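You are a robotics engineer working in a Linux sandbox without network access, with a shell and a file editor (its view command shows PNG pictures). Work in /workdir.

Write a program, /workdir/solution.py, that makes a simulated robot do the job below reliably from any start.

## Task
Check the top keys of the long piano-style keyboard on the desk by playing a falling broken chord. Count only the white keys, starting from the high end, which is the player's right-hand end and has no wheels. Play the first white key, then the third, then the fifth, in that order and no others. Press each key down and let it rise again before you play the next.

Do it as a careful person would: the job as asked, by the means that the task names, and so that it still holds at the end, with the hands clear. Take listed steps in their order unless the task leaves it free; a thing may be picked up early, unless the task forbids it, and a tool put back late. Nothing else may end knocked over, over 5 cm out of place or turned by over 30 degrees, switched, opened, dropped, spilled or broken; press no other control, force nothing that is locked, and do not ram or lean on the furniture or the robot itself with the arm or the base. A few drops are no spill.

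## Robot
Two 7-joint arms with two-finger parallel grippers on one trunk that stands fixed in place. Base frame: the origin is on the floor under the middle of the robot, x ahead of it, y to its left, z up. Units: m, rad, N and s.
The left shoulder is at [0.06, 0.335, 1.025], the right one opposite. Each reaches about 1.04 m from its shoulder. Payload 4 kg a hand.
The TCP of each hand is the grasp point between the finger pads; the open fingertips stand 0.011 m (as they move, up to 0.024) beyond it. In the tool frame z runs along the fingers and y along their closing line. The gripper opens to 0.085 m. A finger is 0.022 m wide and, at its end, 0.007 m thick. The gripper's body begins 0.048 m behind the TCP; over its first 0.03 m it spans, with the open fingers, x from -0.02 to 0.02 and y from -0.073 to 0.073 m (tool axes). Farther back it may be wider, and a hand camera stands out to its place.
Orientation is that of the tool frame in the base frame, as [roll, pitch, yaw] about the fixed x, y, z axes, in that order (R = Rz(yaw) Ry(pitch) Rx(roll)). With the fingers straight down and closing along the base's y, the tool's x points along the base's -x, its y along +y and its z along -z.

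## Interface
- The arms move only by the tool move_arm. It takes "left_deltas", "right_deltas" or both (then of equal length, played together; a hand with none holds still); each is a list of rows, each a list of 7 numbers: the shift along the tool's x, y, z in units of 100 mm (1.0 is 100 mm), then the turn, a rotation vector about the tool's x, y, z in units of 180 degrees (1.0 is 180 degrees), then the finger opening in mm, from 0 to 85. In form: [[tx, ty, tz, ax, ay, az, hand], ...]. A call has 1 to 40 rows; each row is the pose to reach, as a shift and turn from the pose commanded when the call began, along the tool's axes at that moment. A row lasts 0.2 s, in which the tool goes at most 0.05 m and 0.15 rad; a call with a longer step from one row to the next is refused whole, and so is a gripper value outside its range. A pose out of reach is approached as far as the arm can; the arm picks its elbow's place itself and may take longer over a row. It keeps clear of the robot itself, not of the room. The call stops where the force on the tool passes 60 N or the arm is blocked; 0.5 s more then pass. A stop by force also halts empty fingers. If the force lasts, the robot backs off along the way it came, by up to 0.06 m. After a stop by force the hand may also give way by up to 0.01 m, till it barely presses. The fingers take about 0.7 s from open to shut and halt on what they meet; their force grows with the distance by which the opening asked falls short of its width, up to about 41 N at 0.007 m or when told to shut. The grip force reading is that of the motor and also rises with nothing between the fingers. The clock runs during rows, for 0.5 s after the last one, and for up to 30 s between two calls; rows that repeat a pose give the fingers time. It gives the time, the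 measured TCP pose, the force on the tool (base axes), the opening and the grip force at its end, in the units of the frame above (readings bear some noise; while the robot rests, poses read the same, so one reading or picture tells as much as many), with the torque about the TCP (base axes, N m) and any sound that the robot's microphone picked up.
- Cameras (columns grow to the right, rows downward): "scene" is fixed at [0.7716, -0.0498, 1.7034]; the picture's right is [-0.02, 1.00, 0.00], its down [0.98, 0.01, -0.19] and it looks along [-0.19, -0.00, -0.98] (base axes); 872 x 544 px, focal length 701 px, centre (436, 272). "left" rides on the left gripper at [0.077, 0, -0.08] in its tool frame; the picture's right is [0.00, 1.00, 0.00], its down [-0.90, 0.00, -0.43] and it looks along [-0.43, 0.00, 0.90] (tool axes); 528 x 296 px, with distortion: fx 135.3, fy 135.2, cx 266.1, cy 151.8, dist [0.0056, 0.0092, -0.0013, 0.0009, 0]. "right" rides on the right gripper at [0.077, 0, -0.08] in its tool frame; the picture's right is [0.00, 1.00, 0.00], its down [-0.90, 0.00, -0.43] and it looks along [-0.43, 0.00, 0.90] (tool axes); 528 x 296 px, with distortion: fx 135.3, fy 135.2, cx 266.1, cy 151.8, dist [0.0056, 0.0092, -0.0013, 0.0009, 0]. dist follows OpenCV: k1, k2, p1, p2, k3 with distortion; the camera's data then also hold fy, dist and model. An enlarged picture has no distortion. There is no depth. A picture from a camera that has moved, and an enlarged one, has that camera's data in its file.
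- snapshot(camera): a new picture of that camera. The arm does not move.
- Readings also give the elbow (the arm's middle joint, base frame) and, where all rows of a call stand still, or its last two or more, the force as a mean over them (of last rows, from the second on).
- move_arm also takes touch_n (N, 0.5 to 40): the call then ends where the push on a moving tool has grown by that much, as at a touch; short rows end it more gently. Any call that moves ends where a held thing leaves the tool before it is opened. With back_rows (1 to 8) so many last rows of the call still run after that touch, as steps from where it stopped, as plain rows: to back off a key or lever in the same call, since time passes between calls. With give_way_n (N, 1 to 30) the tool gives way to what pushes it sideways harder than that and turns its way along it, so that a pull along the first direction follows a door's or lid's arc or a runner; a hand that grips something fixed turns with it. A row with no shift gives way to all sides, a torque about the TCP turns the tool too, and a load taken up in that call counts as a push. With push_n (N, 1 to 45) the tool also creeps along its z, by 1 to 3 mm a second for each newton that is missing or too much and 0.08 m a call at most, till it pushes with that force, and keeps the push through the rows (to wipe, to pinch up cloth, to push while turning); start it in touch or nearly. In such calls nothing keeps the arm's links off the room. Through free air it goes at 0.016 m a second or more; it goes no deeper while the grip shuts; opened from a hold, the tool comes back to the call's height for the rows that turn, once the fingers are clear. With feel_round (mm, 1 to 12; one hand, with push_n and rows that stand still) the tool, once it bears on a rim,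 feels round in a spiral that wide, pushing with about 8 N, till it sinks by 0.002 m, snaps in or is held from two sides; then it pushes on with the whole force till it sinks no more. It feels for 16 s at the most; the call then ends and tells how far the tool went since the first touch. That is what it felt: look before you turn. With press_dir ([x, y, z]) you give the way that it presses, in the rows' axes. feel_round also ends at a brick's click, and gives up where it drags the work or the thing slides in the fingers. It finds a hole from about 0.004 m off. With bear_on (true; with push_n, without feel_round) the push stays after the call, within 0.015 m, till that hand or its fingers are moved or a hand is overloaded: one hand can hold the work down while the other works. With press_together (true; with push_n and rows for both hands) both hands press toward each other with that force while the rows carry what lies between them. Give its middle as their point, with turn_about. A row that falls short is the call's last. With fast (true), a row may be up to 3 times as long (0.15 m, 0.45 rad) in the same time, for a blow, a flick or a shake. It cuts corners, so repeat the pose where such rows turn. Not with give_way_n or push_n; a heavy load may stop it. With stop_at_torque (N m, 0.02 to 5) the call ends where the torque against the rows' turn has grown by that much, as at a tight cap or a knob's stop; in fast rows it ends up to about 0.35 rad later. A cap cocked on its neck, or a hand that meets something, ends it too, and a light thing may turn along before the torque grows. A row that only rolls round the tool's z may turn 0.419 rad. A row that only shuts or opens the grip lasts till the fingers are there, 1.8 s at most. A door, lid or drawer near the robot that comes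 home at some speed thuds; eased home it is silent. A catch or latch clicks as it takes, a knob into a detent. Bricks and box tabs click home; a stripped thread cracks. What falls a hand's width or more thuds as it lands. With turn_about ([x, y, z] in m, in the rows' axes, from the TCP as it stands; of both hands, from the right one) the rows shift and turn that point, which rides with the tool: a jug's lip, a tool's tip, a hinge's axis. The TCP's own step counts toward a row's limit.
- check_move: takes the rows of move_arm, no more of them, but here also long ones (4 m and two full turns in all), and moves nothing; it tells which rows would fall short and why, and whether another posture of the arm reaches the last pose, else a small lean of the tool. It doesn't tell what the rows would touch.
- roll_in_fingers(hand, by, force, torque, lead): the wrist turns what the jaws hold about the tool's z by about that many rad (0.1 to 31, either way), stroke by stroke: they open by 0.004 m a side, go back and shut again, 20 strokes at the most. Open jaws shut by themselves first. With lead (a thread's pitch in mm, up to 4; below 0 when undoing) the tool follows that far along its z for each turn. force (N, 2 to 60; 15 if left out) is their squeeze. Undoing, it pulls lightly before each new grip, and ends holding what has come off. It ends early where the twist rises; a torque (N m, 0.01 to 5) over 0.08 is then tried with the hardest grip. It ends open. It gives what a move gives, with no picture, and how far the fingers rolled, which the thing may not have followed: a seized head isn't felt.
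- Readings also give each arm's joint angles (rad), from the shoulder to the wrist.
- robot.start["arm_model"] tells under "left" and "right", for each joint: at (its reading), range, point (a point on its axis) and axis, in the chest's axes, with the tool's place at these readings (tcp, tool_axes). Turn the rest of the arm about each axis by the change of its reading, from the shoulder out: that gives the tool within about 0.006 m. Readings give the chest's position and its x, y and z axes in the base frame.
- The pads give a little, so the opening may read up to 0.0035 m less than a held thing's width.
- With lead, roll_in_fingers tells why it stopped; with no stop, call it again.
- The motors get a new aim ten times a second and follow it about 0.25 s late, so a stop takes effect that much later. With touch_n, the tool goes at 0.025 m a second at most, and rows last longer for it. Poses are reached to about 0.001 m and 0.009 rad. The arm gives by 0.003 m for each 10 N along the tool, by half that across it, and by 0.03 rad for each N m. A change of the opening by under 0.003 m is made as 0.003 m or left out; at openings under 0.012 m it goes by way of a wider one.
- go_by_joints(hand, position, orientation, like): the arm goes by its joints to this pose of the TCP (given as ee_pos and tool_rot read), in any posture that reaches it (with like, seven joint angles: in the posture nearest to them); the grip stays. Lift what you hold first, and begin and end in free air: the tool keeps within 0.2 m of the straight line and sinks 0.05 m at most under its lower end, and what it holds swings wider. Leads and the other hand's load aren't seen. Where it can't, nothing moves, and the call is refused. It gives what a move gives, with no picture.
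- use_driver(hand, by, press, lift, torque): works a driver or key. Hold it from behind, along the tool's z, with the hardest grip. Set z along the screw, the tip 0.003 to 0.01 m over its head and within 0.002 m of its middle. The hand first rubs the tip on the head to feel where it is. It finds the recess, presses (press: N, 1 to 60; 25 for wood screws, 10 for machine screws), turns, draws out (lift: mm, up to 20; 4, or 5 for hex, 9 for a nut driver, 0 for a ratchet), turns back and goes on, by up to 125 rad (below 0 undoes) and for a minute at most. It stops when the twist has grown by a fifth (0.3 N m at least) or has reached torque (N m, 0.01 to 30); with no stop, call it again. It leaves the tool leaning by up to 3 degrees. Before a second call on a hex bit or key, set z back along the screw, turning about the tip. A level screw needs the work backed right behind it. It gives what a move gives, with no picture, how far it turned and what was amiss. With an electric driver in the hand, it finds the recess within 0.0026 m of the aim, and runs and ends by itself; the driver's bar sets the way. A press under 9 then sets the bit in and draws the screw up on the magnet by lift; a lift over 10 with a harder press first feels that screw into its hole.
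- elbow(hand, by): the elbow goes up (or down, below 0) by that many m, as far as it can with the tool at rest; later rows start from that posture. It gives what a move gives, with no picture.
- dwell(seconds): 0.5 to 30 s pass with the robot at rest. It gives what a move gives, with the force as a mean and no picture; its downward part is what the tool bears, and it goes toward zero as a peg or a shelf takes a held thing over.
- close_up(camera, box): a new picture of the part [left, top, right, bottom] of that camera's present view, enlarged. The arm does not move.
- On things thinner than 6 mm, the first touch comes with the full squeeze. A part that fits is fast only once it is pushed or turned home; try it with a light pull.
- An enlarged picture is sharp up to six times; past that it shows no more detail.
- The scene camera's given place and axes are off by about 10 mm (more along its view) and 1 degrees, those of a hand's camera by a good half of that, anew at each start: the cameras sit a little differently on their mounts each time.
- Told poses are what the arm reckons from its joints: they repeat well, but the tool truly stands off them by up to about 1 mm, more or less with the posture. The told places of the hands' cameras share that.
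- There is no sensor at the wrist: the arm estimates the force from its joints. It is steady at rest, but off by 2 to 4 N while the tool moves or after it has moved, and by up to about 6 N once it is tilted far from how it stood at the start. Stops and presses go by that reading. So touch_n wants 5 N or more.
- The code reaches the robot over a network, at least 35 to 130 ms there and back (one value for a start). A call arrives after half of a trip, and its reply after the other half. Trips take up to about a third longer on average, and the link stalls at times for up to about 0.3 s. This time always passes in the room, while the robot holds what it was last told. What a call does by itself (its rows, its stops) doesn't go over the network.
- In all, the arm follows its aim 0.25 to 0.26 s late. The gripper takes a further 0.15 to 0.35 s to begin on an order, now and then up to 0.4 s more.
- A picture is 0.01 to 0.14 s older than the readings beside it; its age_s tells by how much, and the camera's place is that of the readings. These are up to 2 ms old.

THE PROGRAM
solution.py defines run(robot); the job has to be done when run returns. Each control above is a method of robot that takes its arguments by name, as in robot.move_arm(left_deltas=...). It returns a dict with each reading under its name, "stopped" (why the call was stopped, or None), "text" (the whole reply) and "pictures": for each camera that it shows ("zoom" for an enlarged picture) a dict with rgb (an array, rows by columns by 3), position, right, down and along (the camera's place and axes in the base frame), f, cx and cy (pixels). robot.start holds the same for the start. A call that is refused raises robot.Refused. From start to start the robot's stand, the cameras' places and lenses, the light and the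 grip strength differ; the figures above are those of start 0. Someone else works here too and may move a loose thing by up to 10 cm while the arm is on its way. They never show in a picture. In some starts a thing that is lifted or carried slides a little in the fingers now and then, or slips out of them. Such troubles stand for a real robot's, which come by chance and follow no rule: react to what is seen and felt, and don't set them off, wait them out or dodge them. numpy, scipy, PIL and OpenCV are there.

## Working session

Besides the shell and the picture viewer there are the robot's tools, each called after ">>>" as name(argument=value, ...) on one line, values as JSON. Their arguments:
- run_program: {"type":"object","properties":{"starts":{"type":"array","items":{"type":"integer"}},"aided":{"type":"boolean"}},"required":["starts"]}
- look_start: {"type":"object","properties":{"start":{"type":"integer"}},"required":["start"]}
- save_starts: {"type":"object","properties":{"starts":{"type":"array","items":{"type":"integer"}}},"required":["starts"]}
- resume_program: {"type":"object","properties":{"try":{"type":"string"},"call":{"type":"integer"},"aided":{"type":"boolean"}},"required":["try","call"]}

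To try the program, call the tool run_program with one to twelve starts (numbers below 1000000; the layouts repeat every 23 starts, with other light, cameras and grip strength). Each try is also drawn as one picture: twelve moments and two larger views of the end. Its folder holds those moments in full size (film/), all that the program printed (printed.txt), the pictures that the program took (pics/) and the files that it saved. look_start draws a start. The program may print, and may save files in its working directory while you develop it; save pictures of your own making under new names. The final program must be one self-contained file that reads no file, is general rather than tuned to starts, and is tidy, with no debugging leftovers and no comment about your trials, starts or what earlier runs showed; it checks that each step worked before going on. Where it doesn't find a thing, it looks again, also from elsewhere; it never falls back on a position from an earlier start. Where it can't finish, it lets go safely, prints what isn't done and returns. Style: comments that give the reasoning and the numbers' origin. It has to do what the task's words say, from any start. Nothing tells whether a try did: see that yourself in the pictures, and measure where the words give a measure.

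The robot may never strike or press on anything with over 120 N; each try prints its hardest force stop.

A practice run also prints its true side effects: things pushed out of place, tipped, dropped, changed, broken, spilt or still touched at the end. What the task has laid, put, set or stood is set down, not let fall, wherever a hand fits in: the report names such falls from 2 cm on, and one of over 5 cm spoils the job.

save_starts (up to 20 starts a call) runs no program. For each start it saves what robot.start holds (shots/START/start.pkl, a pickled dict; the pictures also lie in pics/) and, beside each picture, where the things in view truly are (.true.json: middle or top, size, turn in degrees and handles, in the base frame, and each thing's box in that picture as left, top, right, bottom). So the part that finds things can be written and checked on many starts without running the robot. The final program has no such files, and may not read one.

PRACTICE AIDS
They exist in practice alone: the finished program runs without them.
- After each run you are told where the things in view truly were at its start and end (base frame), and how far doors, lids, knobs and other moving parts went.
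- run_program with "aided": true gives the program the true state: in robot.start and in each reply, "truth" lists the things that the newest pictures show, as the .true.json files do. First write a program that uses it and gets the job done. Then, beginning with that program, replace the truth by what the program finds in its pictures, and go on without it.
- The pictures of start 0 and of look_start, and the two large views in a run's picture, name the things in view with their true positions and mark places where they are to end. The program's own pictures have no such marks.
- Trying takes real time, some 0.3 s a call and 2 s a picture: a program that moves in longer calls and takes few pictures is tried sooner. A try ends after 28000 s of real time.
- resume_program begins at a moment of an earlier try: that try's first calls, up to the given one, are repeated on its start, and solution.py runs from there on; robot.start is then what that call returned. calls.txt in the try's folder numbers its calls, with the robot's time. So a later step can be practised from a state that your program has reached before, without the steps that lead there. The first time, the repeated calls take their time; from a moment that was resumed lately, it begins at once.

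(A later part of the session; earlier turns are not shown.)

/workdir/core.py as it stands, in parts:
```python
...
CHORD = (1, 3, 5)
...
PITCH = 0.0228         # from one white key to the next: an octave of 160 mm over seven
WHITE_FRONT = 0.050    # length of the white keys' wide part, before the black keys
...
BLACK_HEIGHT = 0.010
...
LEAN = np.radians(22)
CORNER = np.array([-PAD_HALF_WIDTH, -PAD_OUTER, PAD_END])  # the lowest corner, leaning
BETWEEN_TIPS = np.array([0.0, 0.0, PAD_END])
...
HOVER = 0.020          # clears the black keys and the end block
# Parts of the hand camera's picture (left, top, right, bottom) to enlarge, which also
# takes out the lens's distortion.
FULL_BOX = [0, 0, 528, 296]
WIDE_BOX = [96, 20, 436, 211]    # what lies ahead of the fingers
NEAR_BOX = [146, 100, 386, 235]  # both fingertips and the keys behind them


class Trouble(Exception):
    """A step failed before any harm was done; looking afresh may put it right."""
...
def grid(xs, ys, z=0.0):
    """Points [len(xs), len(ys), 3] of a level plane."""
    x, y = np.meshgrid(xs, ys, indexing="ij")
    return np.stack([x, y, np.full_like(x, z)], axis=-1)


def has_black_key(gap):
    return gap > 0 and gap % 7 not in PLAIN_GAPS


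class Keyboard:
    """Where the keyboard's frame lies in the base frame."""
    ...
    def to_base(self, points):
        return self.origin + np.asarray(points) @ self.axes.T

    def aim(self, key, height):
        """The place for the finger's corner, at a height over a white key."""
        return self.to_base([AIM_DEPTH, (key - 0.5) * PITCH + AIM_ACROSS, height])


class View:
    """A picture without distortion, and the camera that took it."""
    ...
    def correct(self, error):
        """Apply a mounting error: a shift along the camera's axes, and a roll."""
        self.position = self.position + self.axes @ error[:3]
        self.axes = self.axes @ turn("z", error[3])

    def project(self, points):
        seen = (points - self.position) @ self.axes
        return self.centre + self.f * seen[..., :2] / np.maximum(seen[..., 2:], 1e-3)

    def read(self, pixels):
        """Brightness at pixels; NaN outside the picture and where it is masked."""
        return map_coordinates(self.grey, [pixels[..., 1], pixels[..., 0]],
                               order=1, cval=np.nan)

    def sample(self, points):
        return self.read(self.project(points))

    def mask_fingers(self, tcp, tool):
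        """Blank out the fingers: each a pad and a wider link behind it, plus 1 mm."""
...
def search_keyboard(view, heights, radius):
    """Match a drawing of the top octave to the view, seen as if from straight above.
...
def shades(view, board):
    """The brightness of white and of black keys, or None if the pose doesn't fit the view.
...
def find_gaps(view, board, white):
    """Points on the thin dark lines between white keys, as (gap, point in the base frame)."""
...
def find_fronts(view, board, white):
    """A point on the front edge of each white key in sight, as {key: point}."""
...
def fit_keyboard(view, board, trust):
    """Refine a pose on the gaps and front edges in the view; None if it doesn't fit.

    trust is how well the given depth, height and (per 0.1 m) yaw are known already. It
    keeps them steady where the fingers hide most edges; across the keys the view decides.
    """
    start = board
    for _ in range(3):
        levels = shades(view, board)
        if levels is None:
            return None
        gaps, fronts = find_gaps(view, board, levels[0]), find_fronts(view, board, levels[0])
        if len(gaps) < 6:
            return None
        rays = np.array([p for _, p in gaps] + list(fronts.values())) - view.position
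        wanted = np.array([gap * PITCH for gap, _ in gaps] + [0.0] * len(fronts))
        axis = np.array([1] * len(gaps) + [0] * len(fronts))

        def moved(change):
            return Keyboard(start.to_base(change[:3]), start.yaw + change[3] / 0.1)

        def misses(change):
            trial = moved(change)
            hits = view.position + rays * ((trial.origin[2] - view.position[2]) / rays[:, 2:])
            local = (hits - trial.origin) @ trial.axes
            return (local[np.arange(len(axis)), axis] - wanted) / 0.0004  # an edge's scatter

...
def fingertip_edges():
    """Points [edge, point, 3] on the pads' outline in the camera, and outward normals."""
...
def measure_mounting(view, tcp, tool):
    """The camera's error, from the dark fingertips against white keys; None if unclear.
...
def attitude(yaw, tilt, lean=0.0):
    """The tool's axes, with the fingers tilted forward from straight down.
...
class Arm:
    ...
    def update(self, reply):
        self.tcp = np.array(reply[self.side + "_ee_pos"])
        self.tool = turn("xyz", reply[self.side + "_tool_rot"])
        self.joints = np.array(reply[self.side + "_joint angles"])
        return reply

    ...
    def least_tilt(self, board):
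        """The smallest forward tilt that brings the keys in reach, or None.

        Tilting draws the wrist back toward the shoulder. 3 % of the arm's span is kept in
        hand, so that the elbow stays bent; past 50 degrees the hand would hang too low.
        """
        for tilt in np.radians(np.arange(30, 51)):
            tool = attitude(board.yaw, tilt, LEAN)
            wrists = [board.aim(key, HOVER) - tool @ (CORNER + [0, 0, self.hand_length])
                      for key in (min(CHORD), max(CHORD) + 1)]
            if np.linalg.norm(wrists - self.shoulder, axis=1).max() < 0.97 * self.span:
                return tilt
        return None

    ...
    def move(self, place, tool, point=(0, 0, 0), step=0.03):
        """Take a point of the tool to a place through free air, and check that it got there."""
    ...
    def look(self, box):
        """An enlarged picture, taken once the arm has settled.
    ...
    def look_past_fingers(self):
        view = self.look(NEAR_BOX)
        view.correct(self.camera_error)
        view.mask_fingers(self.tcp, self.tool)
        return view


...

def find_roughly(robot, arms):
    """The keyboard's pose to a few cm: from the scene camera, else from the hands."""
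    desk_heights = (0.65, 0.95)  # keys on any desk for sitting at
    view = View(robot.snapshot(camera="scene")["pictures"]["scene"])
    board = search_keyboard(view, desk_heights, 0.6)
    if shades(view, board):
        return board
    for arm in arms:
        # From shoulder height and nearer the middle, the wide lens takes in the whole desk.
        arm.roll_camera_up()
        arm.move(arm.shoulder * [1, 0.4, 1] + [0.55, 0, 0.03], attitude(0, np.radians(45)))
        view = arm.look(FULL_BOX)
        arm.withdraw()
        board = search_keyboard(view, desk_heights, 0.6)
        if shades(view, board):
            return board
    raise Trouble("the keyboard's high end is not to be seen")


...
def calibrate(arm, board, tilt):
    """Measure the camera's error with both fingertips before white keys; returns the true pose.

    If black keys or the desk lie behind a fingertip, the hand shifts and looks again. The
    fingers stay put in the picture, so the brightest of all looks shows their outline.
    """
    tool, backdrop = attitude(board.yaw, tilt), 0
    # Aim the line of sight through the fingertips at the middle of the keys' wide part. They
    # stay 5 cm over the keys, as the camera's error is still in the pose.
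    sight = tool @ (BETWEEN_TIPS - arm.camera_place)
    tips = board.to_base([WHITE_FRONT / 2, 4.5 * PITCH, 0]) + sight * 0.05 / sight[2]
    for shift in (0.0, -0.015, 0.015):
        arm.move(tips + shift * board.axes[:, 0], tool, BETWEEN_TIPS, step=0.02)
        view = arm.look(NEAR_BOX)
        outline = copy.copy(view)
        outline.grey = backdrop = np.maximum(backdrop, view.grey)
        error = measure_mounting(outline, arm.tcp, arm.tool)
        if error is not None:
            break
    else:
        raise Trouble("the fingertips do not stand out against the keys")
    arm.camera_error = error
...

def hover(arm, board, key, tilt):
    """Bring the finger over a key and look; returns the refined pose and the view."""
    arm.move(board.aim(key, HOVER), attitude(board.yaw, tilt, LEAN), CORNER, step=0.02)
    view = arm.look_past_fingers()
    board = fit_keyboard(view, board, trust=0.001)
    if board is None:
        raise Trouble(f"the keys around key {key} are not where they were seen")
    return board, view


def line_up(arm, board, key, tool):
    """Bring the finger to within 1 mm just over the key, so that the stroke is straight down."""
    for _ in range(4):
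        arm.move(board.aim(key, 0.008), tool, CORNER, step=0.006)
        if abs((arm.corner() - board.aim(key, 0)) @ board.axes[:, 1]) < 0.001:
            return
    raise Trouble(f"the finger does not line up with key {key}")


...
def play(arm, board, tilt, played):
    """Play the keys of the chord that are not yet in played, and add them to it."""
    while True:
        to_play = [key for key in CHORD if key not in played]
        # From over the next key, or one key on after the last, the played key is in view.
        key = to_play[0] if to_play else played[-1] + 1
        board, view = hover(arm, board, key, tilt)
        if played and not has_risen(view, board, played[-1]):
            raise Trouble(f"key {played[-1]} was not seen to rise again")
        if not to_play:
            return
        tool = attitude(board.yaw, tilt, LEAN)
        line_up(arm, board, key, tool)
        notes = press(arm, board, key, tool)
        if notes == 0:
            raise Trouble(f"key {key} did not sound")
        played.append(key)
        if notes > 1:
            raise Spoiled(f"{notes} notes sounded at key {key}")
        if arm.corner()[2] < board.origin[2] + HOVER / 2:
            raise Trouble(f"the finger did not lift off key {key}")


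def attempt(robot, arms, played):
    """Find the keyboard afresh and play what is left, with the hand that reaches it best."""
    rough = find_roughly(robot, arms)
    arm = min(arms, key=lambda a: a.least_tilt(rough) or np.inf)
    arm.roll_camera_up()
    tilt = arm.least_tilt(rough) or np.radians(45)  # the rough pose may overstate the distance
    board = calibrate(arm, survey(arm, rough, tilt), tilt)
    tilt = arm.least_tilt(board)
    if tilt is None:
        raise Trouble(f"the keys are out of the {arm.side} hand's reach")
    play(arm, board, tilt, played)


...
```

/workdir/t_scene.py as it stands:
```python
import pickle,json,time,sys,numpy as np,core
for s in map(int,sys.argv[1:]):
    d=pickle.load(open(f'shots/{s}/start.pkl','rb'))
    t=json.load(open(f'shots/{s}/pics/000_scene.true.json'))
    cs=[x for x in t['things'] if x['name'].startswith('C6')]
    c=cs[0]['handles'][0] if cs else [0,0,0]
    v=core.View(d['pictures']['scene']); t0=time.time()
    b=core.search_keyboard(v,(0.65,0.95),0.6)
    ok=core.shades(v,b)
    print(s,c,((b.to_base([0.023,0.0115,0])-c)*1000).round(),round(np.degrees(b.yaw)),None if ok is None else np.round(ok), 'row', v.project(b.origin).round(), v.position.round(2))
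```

```bash
cd /workdir && python3 - <<'EOF'
import json, glob, numpy as np
for f in sorted(glob.glob('runs/018*/pics/000_scene.json') + glob.glob('shots/*/pics/000_scene.json')):
    j = json.load(open(f))
    if j['along'][2] > -0.93 or j['position'][2] > 1.8 or abs(j['right'][1]) < 0.9: print(f.split('/')[1], np.round(j['position'], 2), np.round(j['along'], 2), round(j['f']))
EOF
(python3 t_scene.py 1200 1201 1202 1203 1204 1205 1206 1207 $(seq 1209 1220) > /tmp/s1.txt & python3 t_scene.py 40100 51733 66021 78114 83009 91555 123456 204871 277310 315002 398111 450450 512348 577901 634000 701117 768245 833333 901276 987654 > /tmp/s2.txt; wait); cat /tmp/s1.txt /tmp/s2.txt | sed -E 's/ \[0.835[^]]*\]//; s/ row.*//; s/ +/ /g' | paste - - - -
```

```text
018_start1208 [ 0.42 -0.12  1.66] [ 0.38  0.18 -0.91] 747
018_start247 [ 0.81 -0.12  1.68] [-0.2   0.18 -0.96] 683
018_start31 [ 0.96 -0.07  1.63] [-0.38  0.03 -0.93] 710
018_start388215 [0.89 0.12 1.61] [-0.28 -0.28 -0.92] 725
018_start64002 [0.72 0.09 1.67] [-0.16 -0.12 -0.98] 677
018_start7719 [ 0.94 -0.08  1.63] [-0.41  0.03 -0.91] 597
10 [ 0.97 -0.03  1.63] [-0.39  0.02 -0.92] 730
100 [0.86 0.1  1.66] [-0.35 -0.16 -0.92] 589
101 [0.67 0.05 1.69] [-0.05 -0.26 -0.97] 747
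102 [0.75 0.16 1.69] [-0.12 -0.32 -0.94] 747
103 [0.96 0.08 1.62] [-0.4  -0.07 -0.92] 719
107 [ 0.75 -0.11  1.72] [-0.12  0.07 -0.99] 553
110 [ 0.74 -0.09  1.72] [-0.11  0.18 -0.98] 733
111 [0.87 0.11 1.65] [-0.26 -0.27 -0.93] 726
115 [0.95 0.05 1.62] [-0.39 -0.09 -0.91] 717
116 [ 0.89 -0.17  1.64] [-0.35  0.17 -0.92] 656
117 [1.1  0.   1.99] [-0.38 -0.01 -0.93] 747
118 [ 0.77 -0.29  1.62] [-0.11  0.39 -0.91] 747
12 [ 0.87 -0.27  1.65] [-0.35  0.18 -0.92] 607
1202 [ 0.67 -0.12  1.71] [-0.12  0.14 -0.98] 554
1203 [0.94 0.13 1.64] [-0.4  -0.08 -0.91] 643
1204 [0.83 0.11 1.65] [-0.26 -0.13 -0.96] 747
1206 [ 0.73 -0.01  1.69] [-0.1   0.07 -0.99] 727
1207 [0.6  0.07 1.7 ] [ 0.07 -0.22 -0.97] 747
1211 [ 0.78 -0.23  1.69] [-0.13  0.29 -0.95] 747
1212 [0.59 0.08 1.66] [ 0.1  -0.19 -0.98] 747
1213 [ 0.96 -0.11  1.65] [-0.38  0.04 -0.92] 713
1214 [0.85 0.15 1.63] [-0.29 -0.21 -0.93] 747
1215 [ 0.85 -0.24  1.67] [-0.24  0.34 -0.91] 675
1216 [ 0.8  -0.22  1.65] [-0.17  0.33 -0.93] 747
1217 [ 0.74 -0.09  1.71] [-0.12  0.06 -0.99] 582
1219 [ 0.72 -0.14  1.7 ] [-0.11  0.08 -0.99] 532
16 [ 0.92 -0.14  1.62] [-0.36  0.14 -0.92] 673
2 [0.94 0.05 1.65] [-0.4  -0.06 -0.92] 660
20 [ 0.77 -0.25  1.64] [-0.09  0.38 -0.92] 747
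204871 [0.92 0.16 1.64] [-0.4  -0.14 -0.91] 619
21 [0.72 0.03 1.68] [-0.05 -0.23 -0.97] 747
22 [ 0.62 -0.07  1.69] [ 0.03 -0.04 -1.  ] 747
315002 [ 0.76 -0.11  1.69] [-0.14  0.21 -0.97] 685
40100 [0.78 0.05 1.66] [-0.16 -0.24 -0.96] 714
450450 [0.71 0.06 1.67] [-0.15 -0.17 -0.97] 728
5000 [ 0.86 -0.24  1.61] [-0.24  0.28 -0.93] 702
5004 [ 0.8  -0.16  1.69] [-0.16  0.32 -0.93] 747
5005 [0.72 0.2  1.66] [-0.05 -0.42 -0.91] 747
5006 [ 0.71 -0.21  1.67] [-0.05  0.26 -0.96] 747
5007 [ 0.66 -0.25  1.67] [-0.02  0.4  -0.92] 747
5011 [0.96 0.04 1.63] [-0.37 -0.01 -0.93] 747
5012 [ 0.69 -0.16  1.68] [-0.04  0.24 -0.97] 747
5015 [ 0.76 -0.13  1.65] [-0.09  0.28 -0.96] 747
5017 [0.86 0.14 1.64] [-0.23 -0.37 -0.9 ] 747
512348 [ 0.91 -0.24  1.65] [-0.3   0.26 -0.91] 674
577901 [0.74 0.01 1.66] [-0.08 -0.23 -0.97] 747
7 [ 0.81 -0.09  1.63] [-0.18  0.2  -0.96] 731
83009 [ 0.72 -0.21  1.68] [-0.08  0.33 -0.94] 747
9 [0.73 0.06 1.69] [-0.19 -0.17 -0.97] 714
987654 [0.88 0.1  1.63] [-0.33 -0.16 -0.93] 649
1200 [ 15. 14. -11.] 0 [146. 26.]	1201 [ 2. 14. -1.] 0 [170. 29.]	1202 [ -9. 5. -11.] 0 [151. 24.]	1203 [-12. 12. -24.] 0 [135. 14.]
1204 [ 0. 16. -0.] 0 [144. 22.]	1205 [-11. 6. 7.] 0 [143. 21.]	1206 [ -5. -17. -18.] 0 [135. 27.]	1207 [2. 4. 7.] 0 [145. 34.]
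1209 [ 3. 31. -1.] 0 [143. 23.]	1210 [ -2. 7. -11.] 0 [149. 29.]	1211 [-8. 3. -1.] 0 [174. 34.]	1212 [10. 2. -1.] 0 [152. 45.]
1213 [ 17. -8. -17.] 0 [149. 23.]	1214 [ 6. 13. 9.] 0 [171. 26.]	1215 [ 9. 2. -1.] 0 [145. 23.]	1216 [-1. 22. -0.] 0 [158. 29.]
1217 [-10. 7. -11.] 0 [134. 28.]	1218 [ 1. -4. -18.] 0 [152. 27.]	1219 [ 4. -13. -29.] 0 [142. 23.]	1220 [-11. 12. -35.] 0 [143. 20.]
40100 [ 11. -7. -18.] 0 [153. 29.]	51733 [ 5. 2. -1.] 0 [137. 16.]	66021 [-22. -1. -0.] 0 [147. 19.]	78114 [-18. -6. -30.] 0 [153. 31.]
83009 [ 5. 6. -1.] 0 [158. 36.]	91555 [ -9. -12. -18.] 0 [149. 27.]	123456 [ 0. 4. -18.] 0 [138. 16.]	204871 [ 2. -12. -7.] 0 [173. 22.]
277310 [ 17. -1. -17.] 0 [137. 20.]	315002 [ 1. -9. -29.] 0 [132. 19.]	398111 [-13. 4. -17.] 0 [146. 26.]	450450 [ 18. -4. -35.] 0 [157. 22.]
512348 [ -2. -10. -0.] 0 [135. 15.]	577901 [ 0. 4. -35.] 0 [164. 24.]	634000 [ 6. 16. -1.] 0 [144. 22.]	701117 [-22. -2. -1.] 0 [137. 22.]
768245 [ 12. 6. -18.] 0 [141. 24.]	833333 [ -9. 22. -18.] 0 [150. 28.]	901276 [ 15. 2. -17.] 0 [138. 18.]	987654 [-3. 7. -7.] 0 [154. 19.]
```

```bash
cd /workdir && cat > t_margin.py <<'EOF'
import json, glob, sys, numpy as np, core
from core import *
def load(f):
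    j = json.load(open(f[:-3] + 'json')); j['rgb'] = cv2.imread(f)[..., ::-1]; return View(j)
ax = np.column_stack([[0, 1, 0], [-0.9026, 0, -0.4305], [-0.4305, 0, 0.9026]])
got = {}
_min = core.minimize
def spy(f, *a, **k):
    r = _min(f, *a, **k); got['c'] = f.__closure__; return r
core.minimize = spy
for d in sorted(glob.glob(sys.argv[1])):
    vs = [load(f) for f in sorted(glob.glob(d + '/pics/*zoom.png'))]
    def pose(v):
        tool = Rotation.from_matrix(v.axes @ ax.T).as_matrix(); return v.position - tool @ [0.077, 0, -0.08], tool
    b = fit_keyboard(vs[0], search_keyboard(vs[0], (0.75, 0.85), 0.35), 0.02)
    e = measure_mounting(vs[1], *pose(vs[1]))
    c = got['c'][0].cell_contents(e[None, :3], e[3], 0.001).min()
    b = Keyboard(b.origin + vs[1].axes @ e[:3], b.yaw); out = []
    for v, key in zip(vs[1:], (None, None, 1, 3, 5)):
        p = pose(v); v.correct(e); v.mask_fingers(*p)
        b = fit_keyboard(v, b, 0.02 if v is vs[1] else 0.001); w, k = shades(v, b)
        fr = {q: (x - b.origin) @ b.axes[:, 0] for q, x in find_fronts(v, b, w).items()}
        r = '' if key is None else ' r%.2f' % (1000 * (fr[key] - np.mean([fr[q] for q in (key - 1, key + 1) if q in fr])))
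        out.append('g%d x%.0f%s' % (len(find_gaps(v, b, w)), w / k, r))
    print(d[14:], 'contrast %.2f' % c, (e[:3] * 1000).round().astype(int), '|'.join(out))
EOF
python3 t_margin.py 'runs/018*'
```

```text
1208 contrast 0.46 [ 6  0 -7] g56 x6|g12 x5|g20 x5 r-0.00|g39 x6 r0.00|g48 x6 r-0.00
130977 contrast 0.32 [-9 -2  7] g63 x7|g13 x6|g21 x6 r-0.00|g42 x7 r0.00|g49 x7 r-0.00
20411 contrast 0.32 [-3 -2 -6] g54 x8|g12 x6|g20 x6 r0.00|g41 x7 r-0.00|g49 x8 r-0.00
247 contrast 0.28 [-2 -4 -6] g58 x6|g12 x5|g21 x5 r-0.00|g41 x6 r-0.00|g49 x6 r-0.00
31 contrast 0.43 [-1 -5 -8] g59 x8|g12 x6|g21 x6 r0.00|g41 x7 r0.00|g51 x7 r-0.25
32 contrast 0.47 [-3  3  0] g50 x6|g12 x5|g19 x5 r-0.00|g41 x6 r0.13|g47 x6 r-0.25
33 contrast 0.49 [ 4 -3  2] g62 x7|g12 x6|g20 x6 r-0.00|g41 x6 r-0.00|g48 x7 r-0.25
388215 contrast 0.22 [-1 -2 -1] g55 x6|g12 x4|g20 x5 r0.00|g41 x5 r-0.00|g48 x6 r-0.00
64002 contrast 0.43 [ 3 -1 -5] g54 x10|g12 x8|g20 x8 r0.00|g41 x9 r0.00|g48 x9 r0.00
702346 contrast 0.42 [ -3   0 -13] g54 x6|g12 x5|g29 x5 r0.00|g41 x6 r0.12|g55 x6 r0.00
7719 contrast 0.34 [-2 -3  3] g57 x7|g13 x6|g21 x6 r-0.00|g41 x6 r0.13|g49 x6 r-0.25
999001 contrast 0.38 [-6  6  0] g57 x6|g11 x5|g18 x5 r0.25|g40 x6 r0.00|g47 x7 r-0.00
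```

```bash
cd /workdir && cat > t_c.py <<'EOF'
import json, glob, sys, numpy as np, core
from core import *
np.set_printoptions(precision=2, suppress=True)
def load(f):
    j = json.load(open(f[:-3] + 'json')); j['rgb'] = cv2.imread(f)[..., ::-1]; return View(j), j['rgb']
ax = np.column_stack([[0, 1, 0], [-0.9026, 0, -0.4305], [-0.4305, 0, 0.9026]])
got = {}
_min = core.minimize
def spy(f, *a, **k):
    r = _min(f, *a, **k); got['c'] = f.__closure__; return r
core.minimize = spy
ims = []
for d in sys.argv[1:]:
    v, rgb = load(sorted(glob.glob(d + '/pics/*zoom.png'))[1])
    tool = Rotation.from_matrix(v.axes @ ax.T).as_matrix(); tcp = v.position - tool @ [0.077, 0, -0.08]
    e = measure_mounting(v, tcp, tool)
    print(d, got['c'][0].cell_contents(e[None, :3], e[3], 0.001)[0], np.percentile(v.grey, 90))
    v.correct(e)
    im = cv2.resize(rgb[130:270, 60:480, ::-1], None, fx=2, fy=2, interpolation=cv2.INTER_CUBIC)
    for q in v.project(tcp + fingertip_edges()[0] @ tool.T).reshape(-1, 2):
        cv2.circle(im, tuple(((q - [60, 130] + 0.5) * 2).astype(int).tolist()), 0, (0, 255, 0), -1)
    ims.append(im)
cv2.imwrite('/tmp/a.png', np.vstack(ims))
EOF
python3 t_c.py runs/018_start388215 runs/018_start247
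```

```text
runs/018_start388215 [0.6  0.42 0.33 0.54 0.6  0.22] 131.33333
runs/018_start247 [0.64 0.73 0.56 0.57 0.6  0.28] 133.66667
```

View /tmp/a.png

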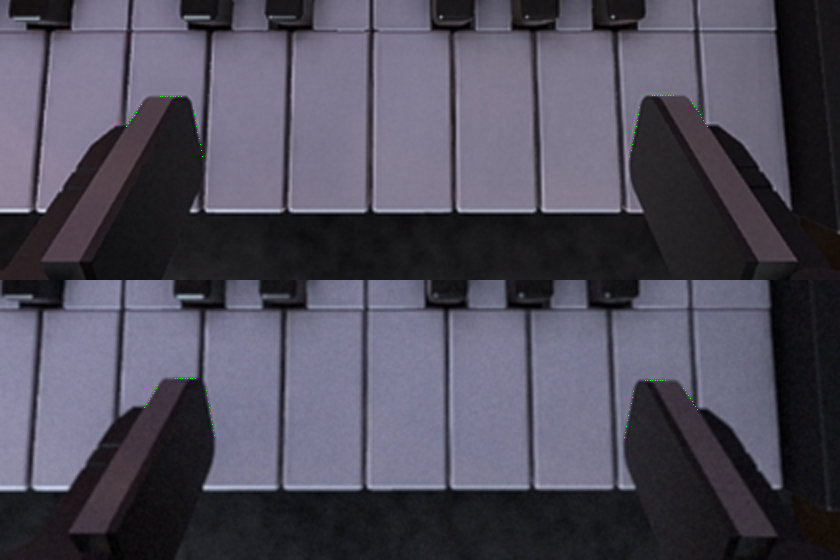

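```bash
cd /workdir && cp solution.py solution_v1_12of12.py && python3 - <<'EOF'
s = open('core.py').read()
def rep(a, b):
    global s
    assert s.count(a) == 1, (s.count(a), a)
    s = s.replace(a, b)
rep('''    If black keys or the desk lie behind a fingertip, the hand shifts and looks again. The
    fingers stay put in the picture, so the brightest of all looks shows their outline.
''', '''    If a black key, a gap or the desk lies behind a fingertip's edge, the hand shifts and
    looks again: by a third of the keys' wide part in depth and a fifth of a key across. The
    fingers stay put in the picture, so the brightest of all looks shows their outline.
''')
rep('''    for shift in (0.0, -0.015, 0.015):
        arm.move(tips + shift * board.axes[:, 0], tool, BETWEEN_TIPS, step=0.02)
''', '''    shift = board.axes @ [WHITE_FRONT / 3, PITCH / 5, 0]
    for place in (tips, tips - shift, tips + shift):
        arm.move(place, tool, BETWEEN_TIPS, step=0.02)
''')
rep('''def find_roughly(robot, arms):
    """The keyboard's pose to a few cm: from the scene camera, else from the hands."""
    desk_heights = (0.65, 0.95)  # keys on any desk for sitting at
    view = View(robot.snapshot(camera="scene")["pictures"]["scene"])
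    board = search_keyboard(view, desk_heights, 0.6)
    if shades(view, board):
        return board
''', '''def find_roughly(robot, arms, use_scene):
    """The keyboard's pose to a few cm: from the scene camera, else from the hands."""
    desk_heights = (0.65, 0.95)  # keys on any desk for sitting at
    if use_scene:
        view = View(robot.snapshot(camera="scene")["pictures"]["scene"])
        board = search_keyboard(view, desk_heights, 0.6)
        if shades(view, board):
            return board
''')
rep('''def attempt(robot, arms, played):
    """Find the keyboard afresh and play what is left, with the hand that reaches it best."""
    rough = find_roughly(robot, arms)
''', '''def attempt(arms, rough, played):
    """Measure the keyboard afresh and play what is left, with the hand that reaches it best."""
''')
rep('''    for _ in range(4):
        # At rest, the arms''', '''    # Attempts take turns in where they look from, so that one misleading view can't fail all.
    for use_scene in (True, False, True, False):
        # At rest, the arms''')
rep('''            attempt(robot, arms, played)
''', '''            attempt(arms, find_roughly(robot, arms, use_scene), played)
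''')
rep('''        def moved(change):''', '''        def moved(change):''')
s = s.replace('trial = moved', 'pose = moved').replace('trial.origin', 'pose.origin').replace('trial.axes', 'pose.axes')
open('core.py', 'w').write(s)
EOF
awk 'length>100' core.py
cat > fault_tail.py <<'EOF'

_n = {'m': 0, 'r': 0}
_mm, _hr = measure_mounting, has_risen
def measure_mounting(*a):
    _n['m'] += 1
    out = _mm(*a)
    return None if _n['m'] in (1, 2, 4) else out
def has_risen(v, b, k):
    _n['r'] += 1
    return _n['r'] != 2 and _hr(v, b, k)
EOF
cat core.py debug_tail.py fault_tail.py > solution.py
```

```text
(no output)
```

>>> run_program(starts=[388215,9], aided=true)

```text
start 388215: the program ran to its end; ended at 116 s after 60 calls; force stops 0; side effects: none; picture: runs/021_start388215/film.png
truly, at the start (base frame, m): C6 piano key middle [0.882, -0.095, 0.791], turned to -0.0 degrees (shut 0.0, open 3.0); A5 piano key middle [0.87, -0.049, 0.791], turned to -0.0 degrees (shut 0.0, open 3.0); F5 piano key middle [0.877, -0.002, 0.791], turned to -0.0 degrees (shut 0.0, open 3.0); shortcut pad solo button middle [0.688, -0.208, 0.806], slid to -0.0 (shut 0.0, open 0.002); Right typing key middle [0.68, 0.181, 0.775], slid to -0.0 (shut 0.0, open 0.004); Down typing key middle [0.681, 0.201, 0.775], slid to -0.0 (shut 0.0, open 0.004); Left typing key middle [0.681, 0.221, 0.775], slid to -0.0 (shut 0.0, open 0.004); shortcut pad mono button middle [0.688, -0.208, 0.786], slid to -0.0 (shut 0.0, open 0.002); shortcut pad mute button middle [0.708, -0.192, 0.806], slid to -0.0 (shut 0.0, open 0.002); PgDn typing key middle [0.701, 0.18, 0.776], slid to -0.0 (shut 0.0, open 0.004); RCtrl typing key middle [0.682, 0.241, 0.775], slid to -0.0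 (shut 0.0, open 0.004); Up typing key middle [0.701, 0.2, 0.776], slid to -0.0 (shut 0.0, open 0.004); Menu typing key middle [0.682, 0.261, 0.775], slid to -0.0 (shut 0.0, open 0.004); RShift typing key middle [0.702, 0.228, 0.776], slid to -0.0 (shut 0.0, open 0.004); computer mouse middle [0.67, 0.055, 0.766], turned -82.0 degrees; shortcut pad next button middle [0.688, -0.208, 0.766], slid to -0.0 (shut 0.0, open 0.002)
truly, at the end (base frame, m): C6 piano key middle [0.882, -0.095, 0.791], turned to -0.0 degrees (shut 0.0, open 3.0); A5 piano key middle [0.87, -0.049, 0.791], turned to -0.0 degrees (shut 0.0, open 3.0); F5 piano key middle [0.877, -0.002, 0.791], turned to -0.0 degrees (shut 0.0, open 3.0); Space typing key middle [0.685, 0.353, 0.775], slid to -0.0 (shut 0.0, open 0.004); AltGr typing key middle [0.683, 0.281, 0.775], slid to -0.0 (shut 0.0, open 0.004); shortcut pad solo button middle [0.688, -0.208, 0.806], slid to -0.0 (shut 0.0, open 0.002); Menu typing key middle [0.682, 0.261, 0.775], slid to -0.0 (shut 0.0, open 0.004); RCtrl typing key middle [0.682, 0.241, 0.775], slid to -0.0 (shut 0.0, open 0.004); B typing key middle [0.705, 0.355, 0.776], slid to -0.0 (shut 0.0, open 0.004); comma typing key middle [0.704, 0.295, 0.776], slid to -0.0 (shut 0.0, open 0.004); Alt typing key middle [0.687, 0.428, 0.775], slid to -0.0 (shut 0.0, open 0.004); V typing key middle [0.706, 0.375, 0.776], slid to -0.0 (shut 0.0, open 0.004); dot typing key middle [0.703, 0.275, 0.776], slid to -0.0 (shut 0.0, open 0.004); Left typing key middle [0.681, 0.221, 0.775], slid to -0.0 (shut 0.0, open 0.004); C typing key middle [0.706, 0.395, 0.776], slid to -0.0 (shut 0.0, open 0.004); shortcut pad mono button middle [0.688, -0.208, 0.786], slid to -0.0 (shut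 0.0, open 0.002)
truly, parts that move: C6 piano key turns from 0 (shut) to 3 (open) degrees: -0 at the start, -0 to 3.2 on the way, -0 at the end; A5 piano key turns from 0 (shut) to 3 (open) degrees: -0 at the start, -0 to 3.2 on the way, -0 at the end; F5 piano key turns from 0 (shut) to 3 (open) degrees: -0 at the start, -0 to 3.2 on the way, -0 at the end; shortcut pad solo button slides from 0 (shut) to 2 (open) mm: -0 at the start, -0 to -0 on the way, -0 at the end; Right typing key slides from 0 (shut) to 4 (open) mm: -0 at the start, -0 to -0 on the way, -0 at the end; Down typing key slides from 0 (shut) to 4 (open) mm: -0 at the start, -0 to -0 on the way, -0 at the end; Left typing key slides from 0 (shut) to 4 (open) mm: -0 at the start, -0 to -0 on the way, -0 at the end; shortcut pad mono button slides from 0 (shut) to 2 (open) mm: -0 at the start, -0 to -0 on the way, -0 at the end
S 0.5 6.2 -23.2 y0.0|S -1.5 -0.7 -0.9 y0.0|F -1.9 -0.9 -0.5 y0.0|M [-1 -2 -1  2]|M [-1 -2 -1  2]|M [-1 -2 -1  2]|F 2.4 -0.1 0.4 y-0.2|F 2.4 0.0 0.3 y0.0|
 l click  {'C6': 3.2} F 2.3 -0.0 0.4 y-0.1|
 l click  {'A5': 3.2} F 2.4 0.1 0.1 y-0.1|Backing off: key 3 was not seen to rise again.
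S -9.4 4.2 -6.7 y0.0|S -2.0 -2.5 -2.0 y0.0|F -1.6 -1.4 -0.3 y0.0|M [-1 -2 -1  2]|M [-1 -2 -1  2]|F 2.3 -0.4 0.2 y-0.1|F 2.3 0.1 0.3 y-0.1|
 l click  {'F5': 3.2} F 2.3 -0.0 0.2 y-0.1|Done: played white keys [1, 3, 5] from the high end, and each rose again.

start 9: the program ran to its end; ended at 126 s after 70 calls; force stops 0; side effects: none; picture: runs/021_start9/film.png
truly, at the start (base frame, m): C6 piano key middle [0.882, -0.145, 0.791], turned to -0.0 degrees (shut 0.0, open 3.0); A5 piano key middle [0.87, -0.099, 0.791], turned to -0.0 degrees (shut 0.0, open 3.0); F5 piano key middle [0.877, -0.052, 0.791], turned to -0.0 degrees (shut 0.0, open 3.0); shortcut pad solo button middle [0.688, -0.258, 0.806], slid to -0.0 (shut 0.0, open 0.002); shortcut pad mono button middle [0.688, -0.258, 0.786], slid to -0.0 (shut 0.0, open 0.002); shortcut pad mute button middle [0.708, -0.242, 0.806], slid to -0.0 (shut 0.0, open 0.002); RCtrl typing key middle [0.682, 0.191, 0.775], slid to -0.0 (shut 0.0, open 0.004); Left typing key middle [0.681, 0.171, 0.775], slid to -0.0 (shut 0.0, open 0.004); Menu typing key middle [0.682, 0.211, 0.775], slid to -0.0 (shut 0.0, open 0.004); shortcut pad next button middle [0.688, -0.258, 0.766], slid to -0.0 (shut 0.0, open 0.002); Down typing key middle [0.681, 0.151, 0.775], slid to -0.0 (shut 0.0, open 0.004); AltGr typing key middle [0.683, 0.231, 0.775], slid to -0.0 (shut 0.0, open 0.004); shortcut pad new button middle [0.708, -0.242, 0.786], slid to -0.0 (shut 0.0, open 0.002); Right typing key middle [0.68, 0.131, 0.775], slid to -0.0 (shut 0.0, open 0.004); shortcut pad mark button middle [0.729, -0.226, 0.806], slid to -0.0 (shut 0.0, open 0.002); RShift typing key middle [0.702, 0.178, 0.776],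 slid to -0.0 (shut 0.0, open 0.004)
truly, at the end (base frame, m): C6 piano key middle [0.882, -0.145, 0.791], turned to -0.0 degrees (shut 0.0, open 3.0); A5 piano key middle [0.87, -0.099, 0.791], turned to -0.0 degrees (shut 0.0, open 3.0); F5 piano key middle [0.877, -0.052, 0.791], turned to -0.0 degrees (shut 0.0, open 3.0); shortcut pad solo button middle [0.688, -0.258, 0.806], slid to -0.0 (shut 0.0, open 0.002); Space typing key middle [0.685, 0.303, 0.775], slid to -0.0 (shut 0.0, open 0.004); shortcut pad mono button middle [0.688, -0.258, 0.786], slid to -0.0 (shut 0.0, open 0.002); Alt typing key middle [0.687, 0.378, 0.775], slid to -0.0 (shut 0.0, open 0.004); shortcut pad mute button middle [0.708, -0.242, 0.806], slid to -0.0 (shut 0.0, open 0.002); Fn typing key middle [0.687, 0.403, 0.775], slid to -0.0 (shut 0.0, open 0.004); V typing key middle [0.706, 0.325, 0.776], slid to -0.0 (shut 0.0, open 0.004); C typing key middle [0.706, 0.345, 0.776], slid to -0.0 (shut 0.0, open 0.004); B typing key middle [0.705, 0.305, 0.776], slid to -0.0 (shut 0.0, open 0.004); AltGr typing key middle [0.683, 0.231, 0.775], slid to -0.0 (shut 0.0, open 0.004); Ctrl typing key middle [0.688, 0.428, 0.775], slid to -0.0 (shut 0.0, open 0.004); N typing key middle [0.705, 0.285, 0.776], slid to -0.0 (shut 0.0, open 0.004); M typing key middle [0.704, 0.265, 0.776], slid to -0.0 (shut 0.0, open 0.004)
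truly, parts that move: C6 piano key turns from 0 (shut) to 3 (open) degrees: -0 at the start, -0 to -0 on the way, -0 at the end; A5 piano key turns from 0 (shut) to 3 (open) degrees: -0 at the start, -0 to -0 on the way, -0 at the end; F5 piano key turns from 0 (shut) to 3 (open) degrees: -0 at the start, -0 to -0 on the way, -0 at the end; shortcut pad solo button slides from 0 (shut) to 2 (open) mm: -0 at the start, -0 to -0 on the way, -0 at the end; shortcut pad mono button slides from 0 (shut) to 2 (open) mm: -0 at the start, -0 to -0 on the way, -0 at the end; shortcut pad mute button slides from 0 (shut) to 2 (open) mm: -0 at the start, -0 to -0 on the way, -0 at the end; RCtrl typing key slides from 0 (shut) to 4 (open) mm: -0 at the start, -0 to -0 on the way, -0 at the end; Left typing key slides from 0 (shut) to 4 (open) mm: -0 at the start, -0 to -0 on the way, -0 at the end
S 10.5 12.4 -18.1 y0.0|S 4.3 -1.4 8.5 y0.0|F 2.2 -1.2 11.3 y-0.1|M [-2  4 11 -1]|M [-2  4 11 -1]|M [-2  4 11 -1]|F 2.4 0.3 -0.0 y-0.0|F None|Backing off: the keys around key 1 are not where they were seen.
S -6.0 -1.2 15.0 y0.0|S 4.3 -1.2 10.2 y0.0|F 2.8 -1.5 11.0 y-0.3|M [-2  4 11 -1]|M [-2  4 11 -1]|F 2.0 0.3 0.1 y-0.1|F None|Backing off: the keys around key 1 are not where they were seen.
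S 10.5 12.4 -18.1 y0.0|S 3.3 -2.3 8.6 y0.0|F 1.9 -1.6 11.3 y-0.2|M [-2  4 11 -1]|F 2.2 0.4 0.2 y-0.1|F None|Backing off: the keys around key 1 are not where they were seen.
S -4.9 -0.8 14.9 y0.0|S 4.2 -2.3 8.8 y0.0|F 2.2 -1.1 11.4 y-0.2|M [-2  4 10 -1]|F 2.3 0.7 0.2 y-0.1|F None|Backing off: the keys around key 1 are not where they were seen.
Not done: of white keys [1, 3, 5], those played are [].
```

```bash
cd /workdir && cp core.py solution.py && python3 -c "import solution" && grep -c -i -E "truth|pickle|debug|trial" solution.py
```

```text
0
```

```bash
cd /workdir && cat > t_9.py <<'EOF'
import pickle, sys, numpy as np
from core import *
np.set_printoptions(suppress=True, precision=0, linewidth=160)
class R: pass
start, LOG = pickle.load(open('runs/021_start9/log.pkl', 'rb'))
r = R(); r.start = start
T = {t['name'][:2]: np.array(t['handles'][0]) for t in start['truth'] if 'piano' in t['name']}
b = Keyboard(T['C6'] - [0.021, PITCH / 2, 0], 0.0)
idx = [i for i, (n, k, o) in enumerate(LOG) if n == 'close_up']
arm = Arm(r, 'right')
def get(i):
    arm.update(LOG[i - 1][2]); v = View(LOG[i][2]['pictures']['zoom'])
    v.position = arm.tcp + arm.tool @ arm.camera_place; v.axes = arm.tool @ arm.camera_axes
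    return v
err = measure_mounting(get(idx[1]), arm.tcp, arm.tool)
v = get(idx[4]); v.correct(err); v.mask_fingers(arm.tcp, arm.tool)
im = LOG[idx[4]][2]['pictures']['zoom']['rgb'][..., ::-1].copy(); im[np.isnan(v.grey), 2] = 110
im = cv2.resize(im, None, fx=1.5, fy=1.5)
blacks = [gap * PITCH for gap in range(8) if has_black_key(gap)]
for s in [grid([0.010, 0.025, 0.040], (np.arange(8) + 0.5) * PITCH), grid([WHITE_FRONT - 0.010], np.add.outer(blacks, [-0.004, 0.004]).ravel()), grid(WHITE_FRONT + np.array([0.010, 0.020]), blacks, BLACK_HEIGHT / 2), grid([0.030, 0.045, 0.060, 0.075], [PITCH / 2]), grid([0.030, 0.045, 0.060, 0.075], [-0.009])]:
    x = v.sample(b.to_base(s)).ravel(); print(x[np.isfinite(x)])
    for q in v.project(b.to_base(s)).reshape(-1, 2): cv2.circle(im, tuple((q * 1.5).astype(int).tolist()), 2, (0, 255, 0), -1)
print(shades(v, b), len(find_gaps(v, b, 140)))
cv2.imwrite('/tmp/a.png', im)
EOF
python3 t_9.py
```

```text
[134.]
[131. 135.]
[22. 27.]
[115. 117. 114.]
[25. 24. 19. 20.]
None 12
```

View /tmp/a.png

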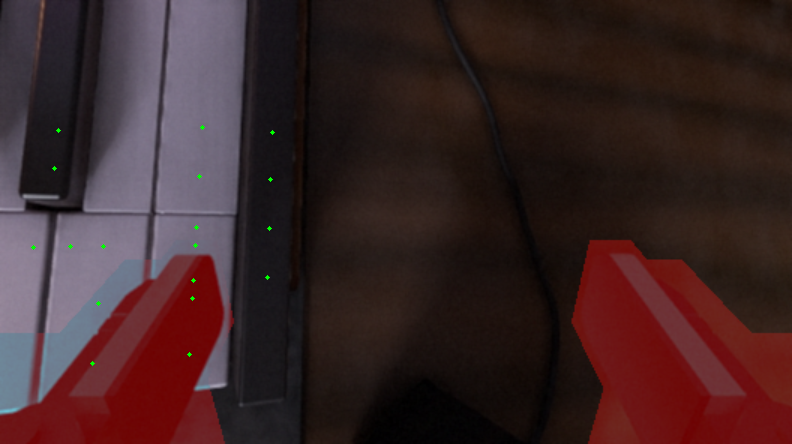

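```bash
cd /workdir && cat > t_geom.py <<'EOF'
import sys, numpy as np, collections
from core import *
AX = np.column_stack([[0, 1, 0], [-0.9026, 0, -0.4305], [-0.4305, 0, 0.9026]])
board = Keyboard([0, 0, 0], 0.0)
def render(box, tcp, tool, err):
    k = 528 / (box[2] - box[0]); h = int(round((box[3] - box[1]) * k))
    v = View(dict(rgb=np.zeros((h, 528, 3)), position=tcp + tool @ [0.077, 0, -0.08], f=135.3 * k, cx=(266.1 - box[0]) * k, cy=(151.8 - box[1]) * k, **dict(zip(('right', 'down', 'along'), (tool @ AX).T))))
    v.correct(err)
    u, w = np.meshgrid(np.arange(0, 528, 0.5) - 0.25, np.arange(0, h, 0.5) - 0.25)
    rays = np.stack([(u - v.centre[0]) / v.f, (w - v.centre[1]) / v.f, np.ones_like(u)], -1).astype(np.float32) @ v.axes.T
    def hit(z):
        t = (z - v.position[2]) / rays[..., 2]; return v.position[0] + t * rays[..., 0], v.position[1] + t * rays[..., 1]
    x, y = hit(0); g = np.round(y / PITCH)
    im = np.where((x > 0) & (x < 0.135) & (y > 0), np.where(abs(y - g * PITCH) < 0.0005, 50, 140), 25).astype(np.float32)
    for z in (0, 0.005, 0.010, 0.014):
        x, y = hit(z); g = np.round(y / PITCH).astype(int)
        if z < 0.012: im[(x > 0.05) & (g > 0) & (g % 7 != 1) & (g % 7 != 5) & (abs(y - g * PITCH) < 0.006)] = 25
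        im[(y < -0.001) & (y > -0.016) & (x > -0.002)] = 25
    v.grey = cv2.resize(im, (528, h), interpolation=cv2.INTER_AREA); v.mask_fingers(tcp, tool)
    return v
box = eval(sys.argv[1]); sigma = float(sys.argv[2])
rng = np.random.default_rng(1); fails = collections.defaultdict(list); N = 300
for _ in range(N):
    err = np.r_[rng.normal(0, sigma, 3).clip(-0.022, 0.022), rng.normal(0, 0.01)]
    tool = attitude(0, np.radians(rng.uniform(30, 40)), LEAN)
    for key, prev in ((1, None), (3, 1), (5, 3), (6, 5)):
        v = render(box, board.aim(key, HOVER) + rng.normal(0, 0.001, 3) - tool @ CORNER, tool, err)
        b = fit_keyboard(v, board, 0.001)
        if b is None: fails['fit%d' % key].append(err)
        elif prev and not has_risen(v, b, prev): fails['risen%d' % prev].append(err)
print(box, sigma, {k: (len(e), (min(e, key=lambda q: np.linalg.norm(q[:3]))[:3] * 1000).round().tolist()) for k, e in fails.items()}, 'of', N)
EOF
python3 t_geom.py '[146,100,386,235]' 0.009 & python3 t_geom.py '[96,100,356,246]' 0.009; wait
```

```text
[146, 100, 386, 235] 0.009 {'risen1': (81, [-7.0, 2.0, -4.0]), 'risen5': (81, [-8.0, 5.0, -0.0]), 'fit1': (53, [3.0, 2.0, 6.0]), 'fit6': (1, [22.0, 17.0, -2.0]), 'risen3': (19, [5.0, -12.0, 4.0])} of 300
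[96, 100, 356, 246] 0.009 {'risen1': (53, [-7.0, -4.0, -5.0]), 'risen5': (53, [-7.0, -4.0, -5.0]), 'fit6': (1, [22.0, 17.0, -2.0]), 'risen3': (1, [3.0, -9.0, 22.0]), 'fit1': (1, [12.0, 13.0, 17.0])} of 300
```

```bash
cd /workdir && python3 - <<'EOF'
s = open('core.py').read()
def rep(a, b):
    global s
    assert s.count(a) == 1, (s.count(a), a)
    s = s.replace(a, b)
rep('''# takes out the lens's distortion.
''', '''# takes out the lens's distortion. Their margins allow for a camera 2 cm off its place.
''')
rep('''NEAR_BOX = [146, 100, 386, 235]  # both fingertips and the keys behind them
''', '''TIPS_BOX = [146, 100, 386, 235]  # both fingertips and the keys behind them
PLAY_BOX = [86, 100, 366, 257]   # the keys on both sides of the playing finger
''')
rep('''        view = self.look(NEAR_BOX)
        view.correct(self.camera_error)
''', '''        view = self.look(PLAY_BOX)
        view.correct(self.camera_error)
''')
rep('arm.look(NEAR_BOX)', 'arm.look(TIPS_BOX)')
rep('''    levels = shades(view, board)
    fronts = find_fronts(view, board, levels[0]) if levels else {}
''', '''    fronts = find_fronts(view, board, white=np.nanpercentile(view.grey, 90))
''')
rep('max(CHORD) + 1)]', 'max(CHORD) + 2)]')
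a = s.index('def hover('); b = s.index('def line_up(')
s = s[:a] + '''def look_from(arm, board, key, tilt):
    """Bring the finger over a key; returns the view from there."""
    arm.move(board.aim(key, HOVER), attitude(board.yaw, tilt, LEAN), CORNER, step=0.02)
    return arm.look_past_fingers()


def confirm_risen(arm, board, key, tilt):
    """See that a key is up again, from far enough along that the finger doesn't hide it."""
    for beyond in (2, 3):
        if has_risen(look_from(arm, board, key + beyond, tilt), board, key):
            return
    raise Trouble(f"key {key} was not seen to rise again")


''' + s[b:]
a = s.index('    while True:\n        to_play'); b = s.index('        tool = attitude(board.yaw, tilt, LEAN)\n        line_up')
s = s[:a] + '''    if played:
        confirm_risen(arm, board, played[-1], tilt)
    for key in CHORD[len(played):]:
        board = fit_keyboard(look_from(arm, board, key, tilt), board, trust=0.001)
        if board is None:
            raise Trouble(f"the keys around key {key} are not where they were seen")
''' + s[b:]
rep('''            raise Trouble(f"the finger did not lift off key {key}")
''', '''            raise Trouble(f"the finger did not lift off key {key}")
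        confirm_risen(arm, board, key, tilt)
''')
open('core.py', 'w').write(s)

t = open('t_geom.py').read()
t = t.replace('def render(box, tcp, tool, err):', 'def render(box, tcp, tool, err, down=None):')
t = t.replace('    for z in (0, 0.005', '''    if down:
        here = (np.floor(y / PITCH) == down - 1) & (abs(y - g * PITCH) > 0.0005) & (x > 0) & (x < 0.135)
        im[here & (hit(-0.009)[0] < 0)] = 25
    for z in (0, 0.005''')
t = t[:t.index('box = eval')] + '''sigma = float(sys.argv[1])
rng = np.random.default_rng(int(sys.argv[2])); fails = collections.defaultdict(list); N = 400
for _ in range(N):
    err = np.r_[rng.normal(0, sigma, 3).clip(-0.022, 0.022), rng.normal(0, 0.01)]
    tilt = np.radians(rng.uniform(30, 42)); tool = attitude(0, tilt, LEAN)
    see = lambda key, down=None: render(PLAY_BOX, board.aim(key, HOVER) + rng.normal(0, 0.001, 3) - tool @ CORNER, tool, err, down)
    for key in CHORD:
        if fit_keyboard(see(key), board, 0.001) is None: fails['fit%d' % key].append(err)
        if not any(has_risen(see(key + n), board, key) for n in (2, 3)): fails['risen%d' % key].append(err)
    if _ % 4 == 0 and any(has_risen(see(3 + n, 3), board, 3) for n in (2, 3)): fails['missed stuck (of N/4)'].append(err)
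    up = attitude(0, tilt); sight = up @ (BETWEEN_TIPS - [0.077, 0, -0.08])
    tips = board.to_base([WHITE_FRONT / 2, 4.5 * PITCH, 0]) + sight * 0.05 / sight[2] - up @ AX @ err[:3]
    if fit_keyboard(render(TIPS_BOX, tips - up @ BETWEEN_TIPS, up, err), board, 0.02) is None: fails['calib fit'].append(err)
print(sigma, {k: (len(e), (min(e, key=lambda q: np.linalg.norm(q[:3]))[:3] * 1000).round().tolist()) for k, e in fails.items()}, 'of', N)
'''
open('t_geom.py', 'w').write(t)
EOF
awk 'length>100' core.py; python3 t_geom.py 0.009 1 & python3 t_geom.py 0.0065 2; wait
```

```text
0.009 {'calib fit': (11, [-6.0, 14.0, 6.0]), 'missed stuck (of N/4)': (6, [10.0, 9.0, -10.0]), 'fit1': (2, [14.0, 14.0, 16.0])} of 400
0.0065 {'missed stuck (of N/4)': (2, [8.0, 13.0, -2.0]), 'calib fit': (1, [-2.0, 16.0, 1.0])} of 400
```

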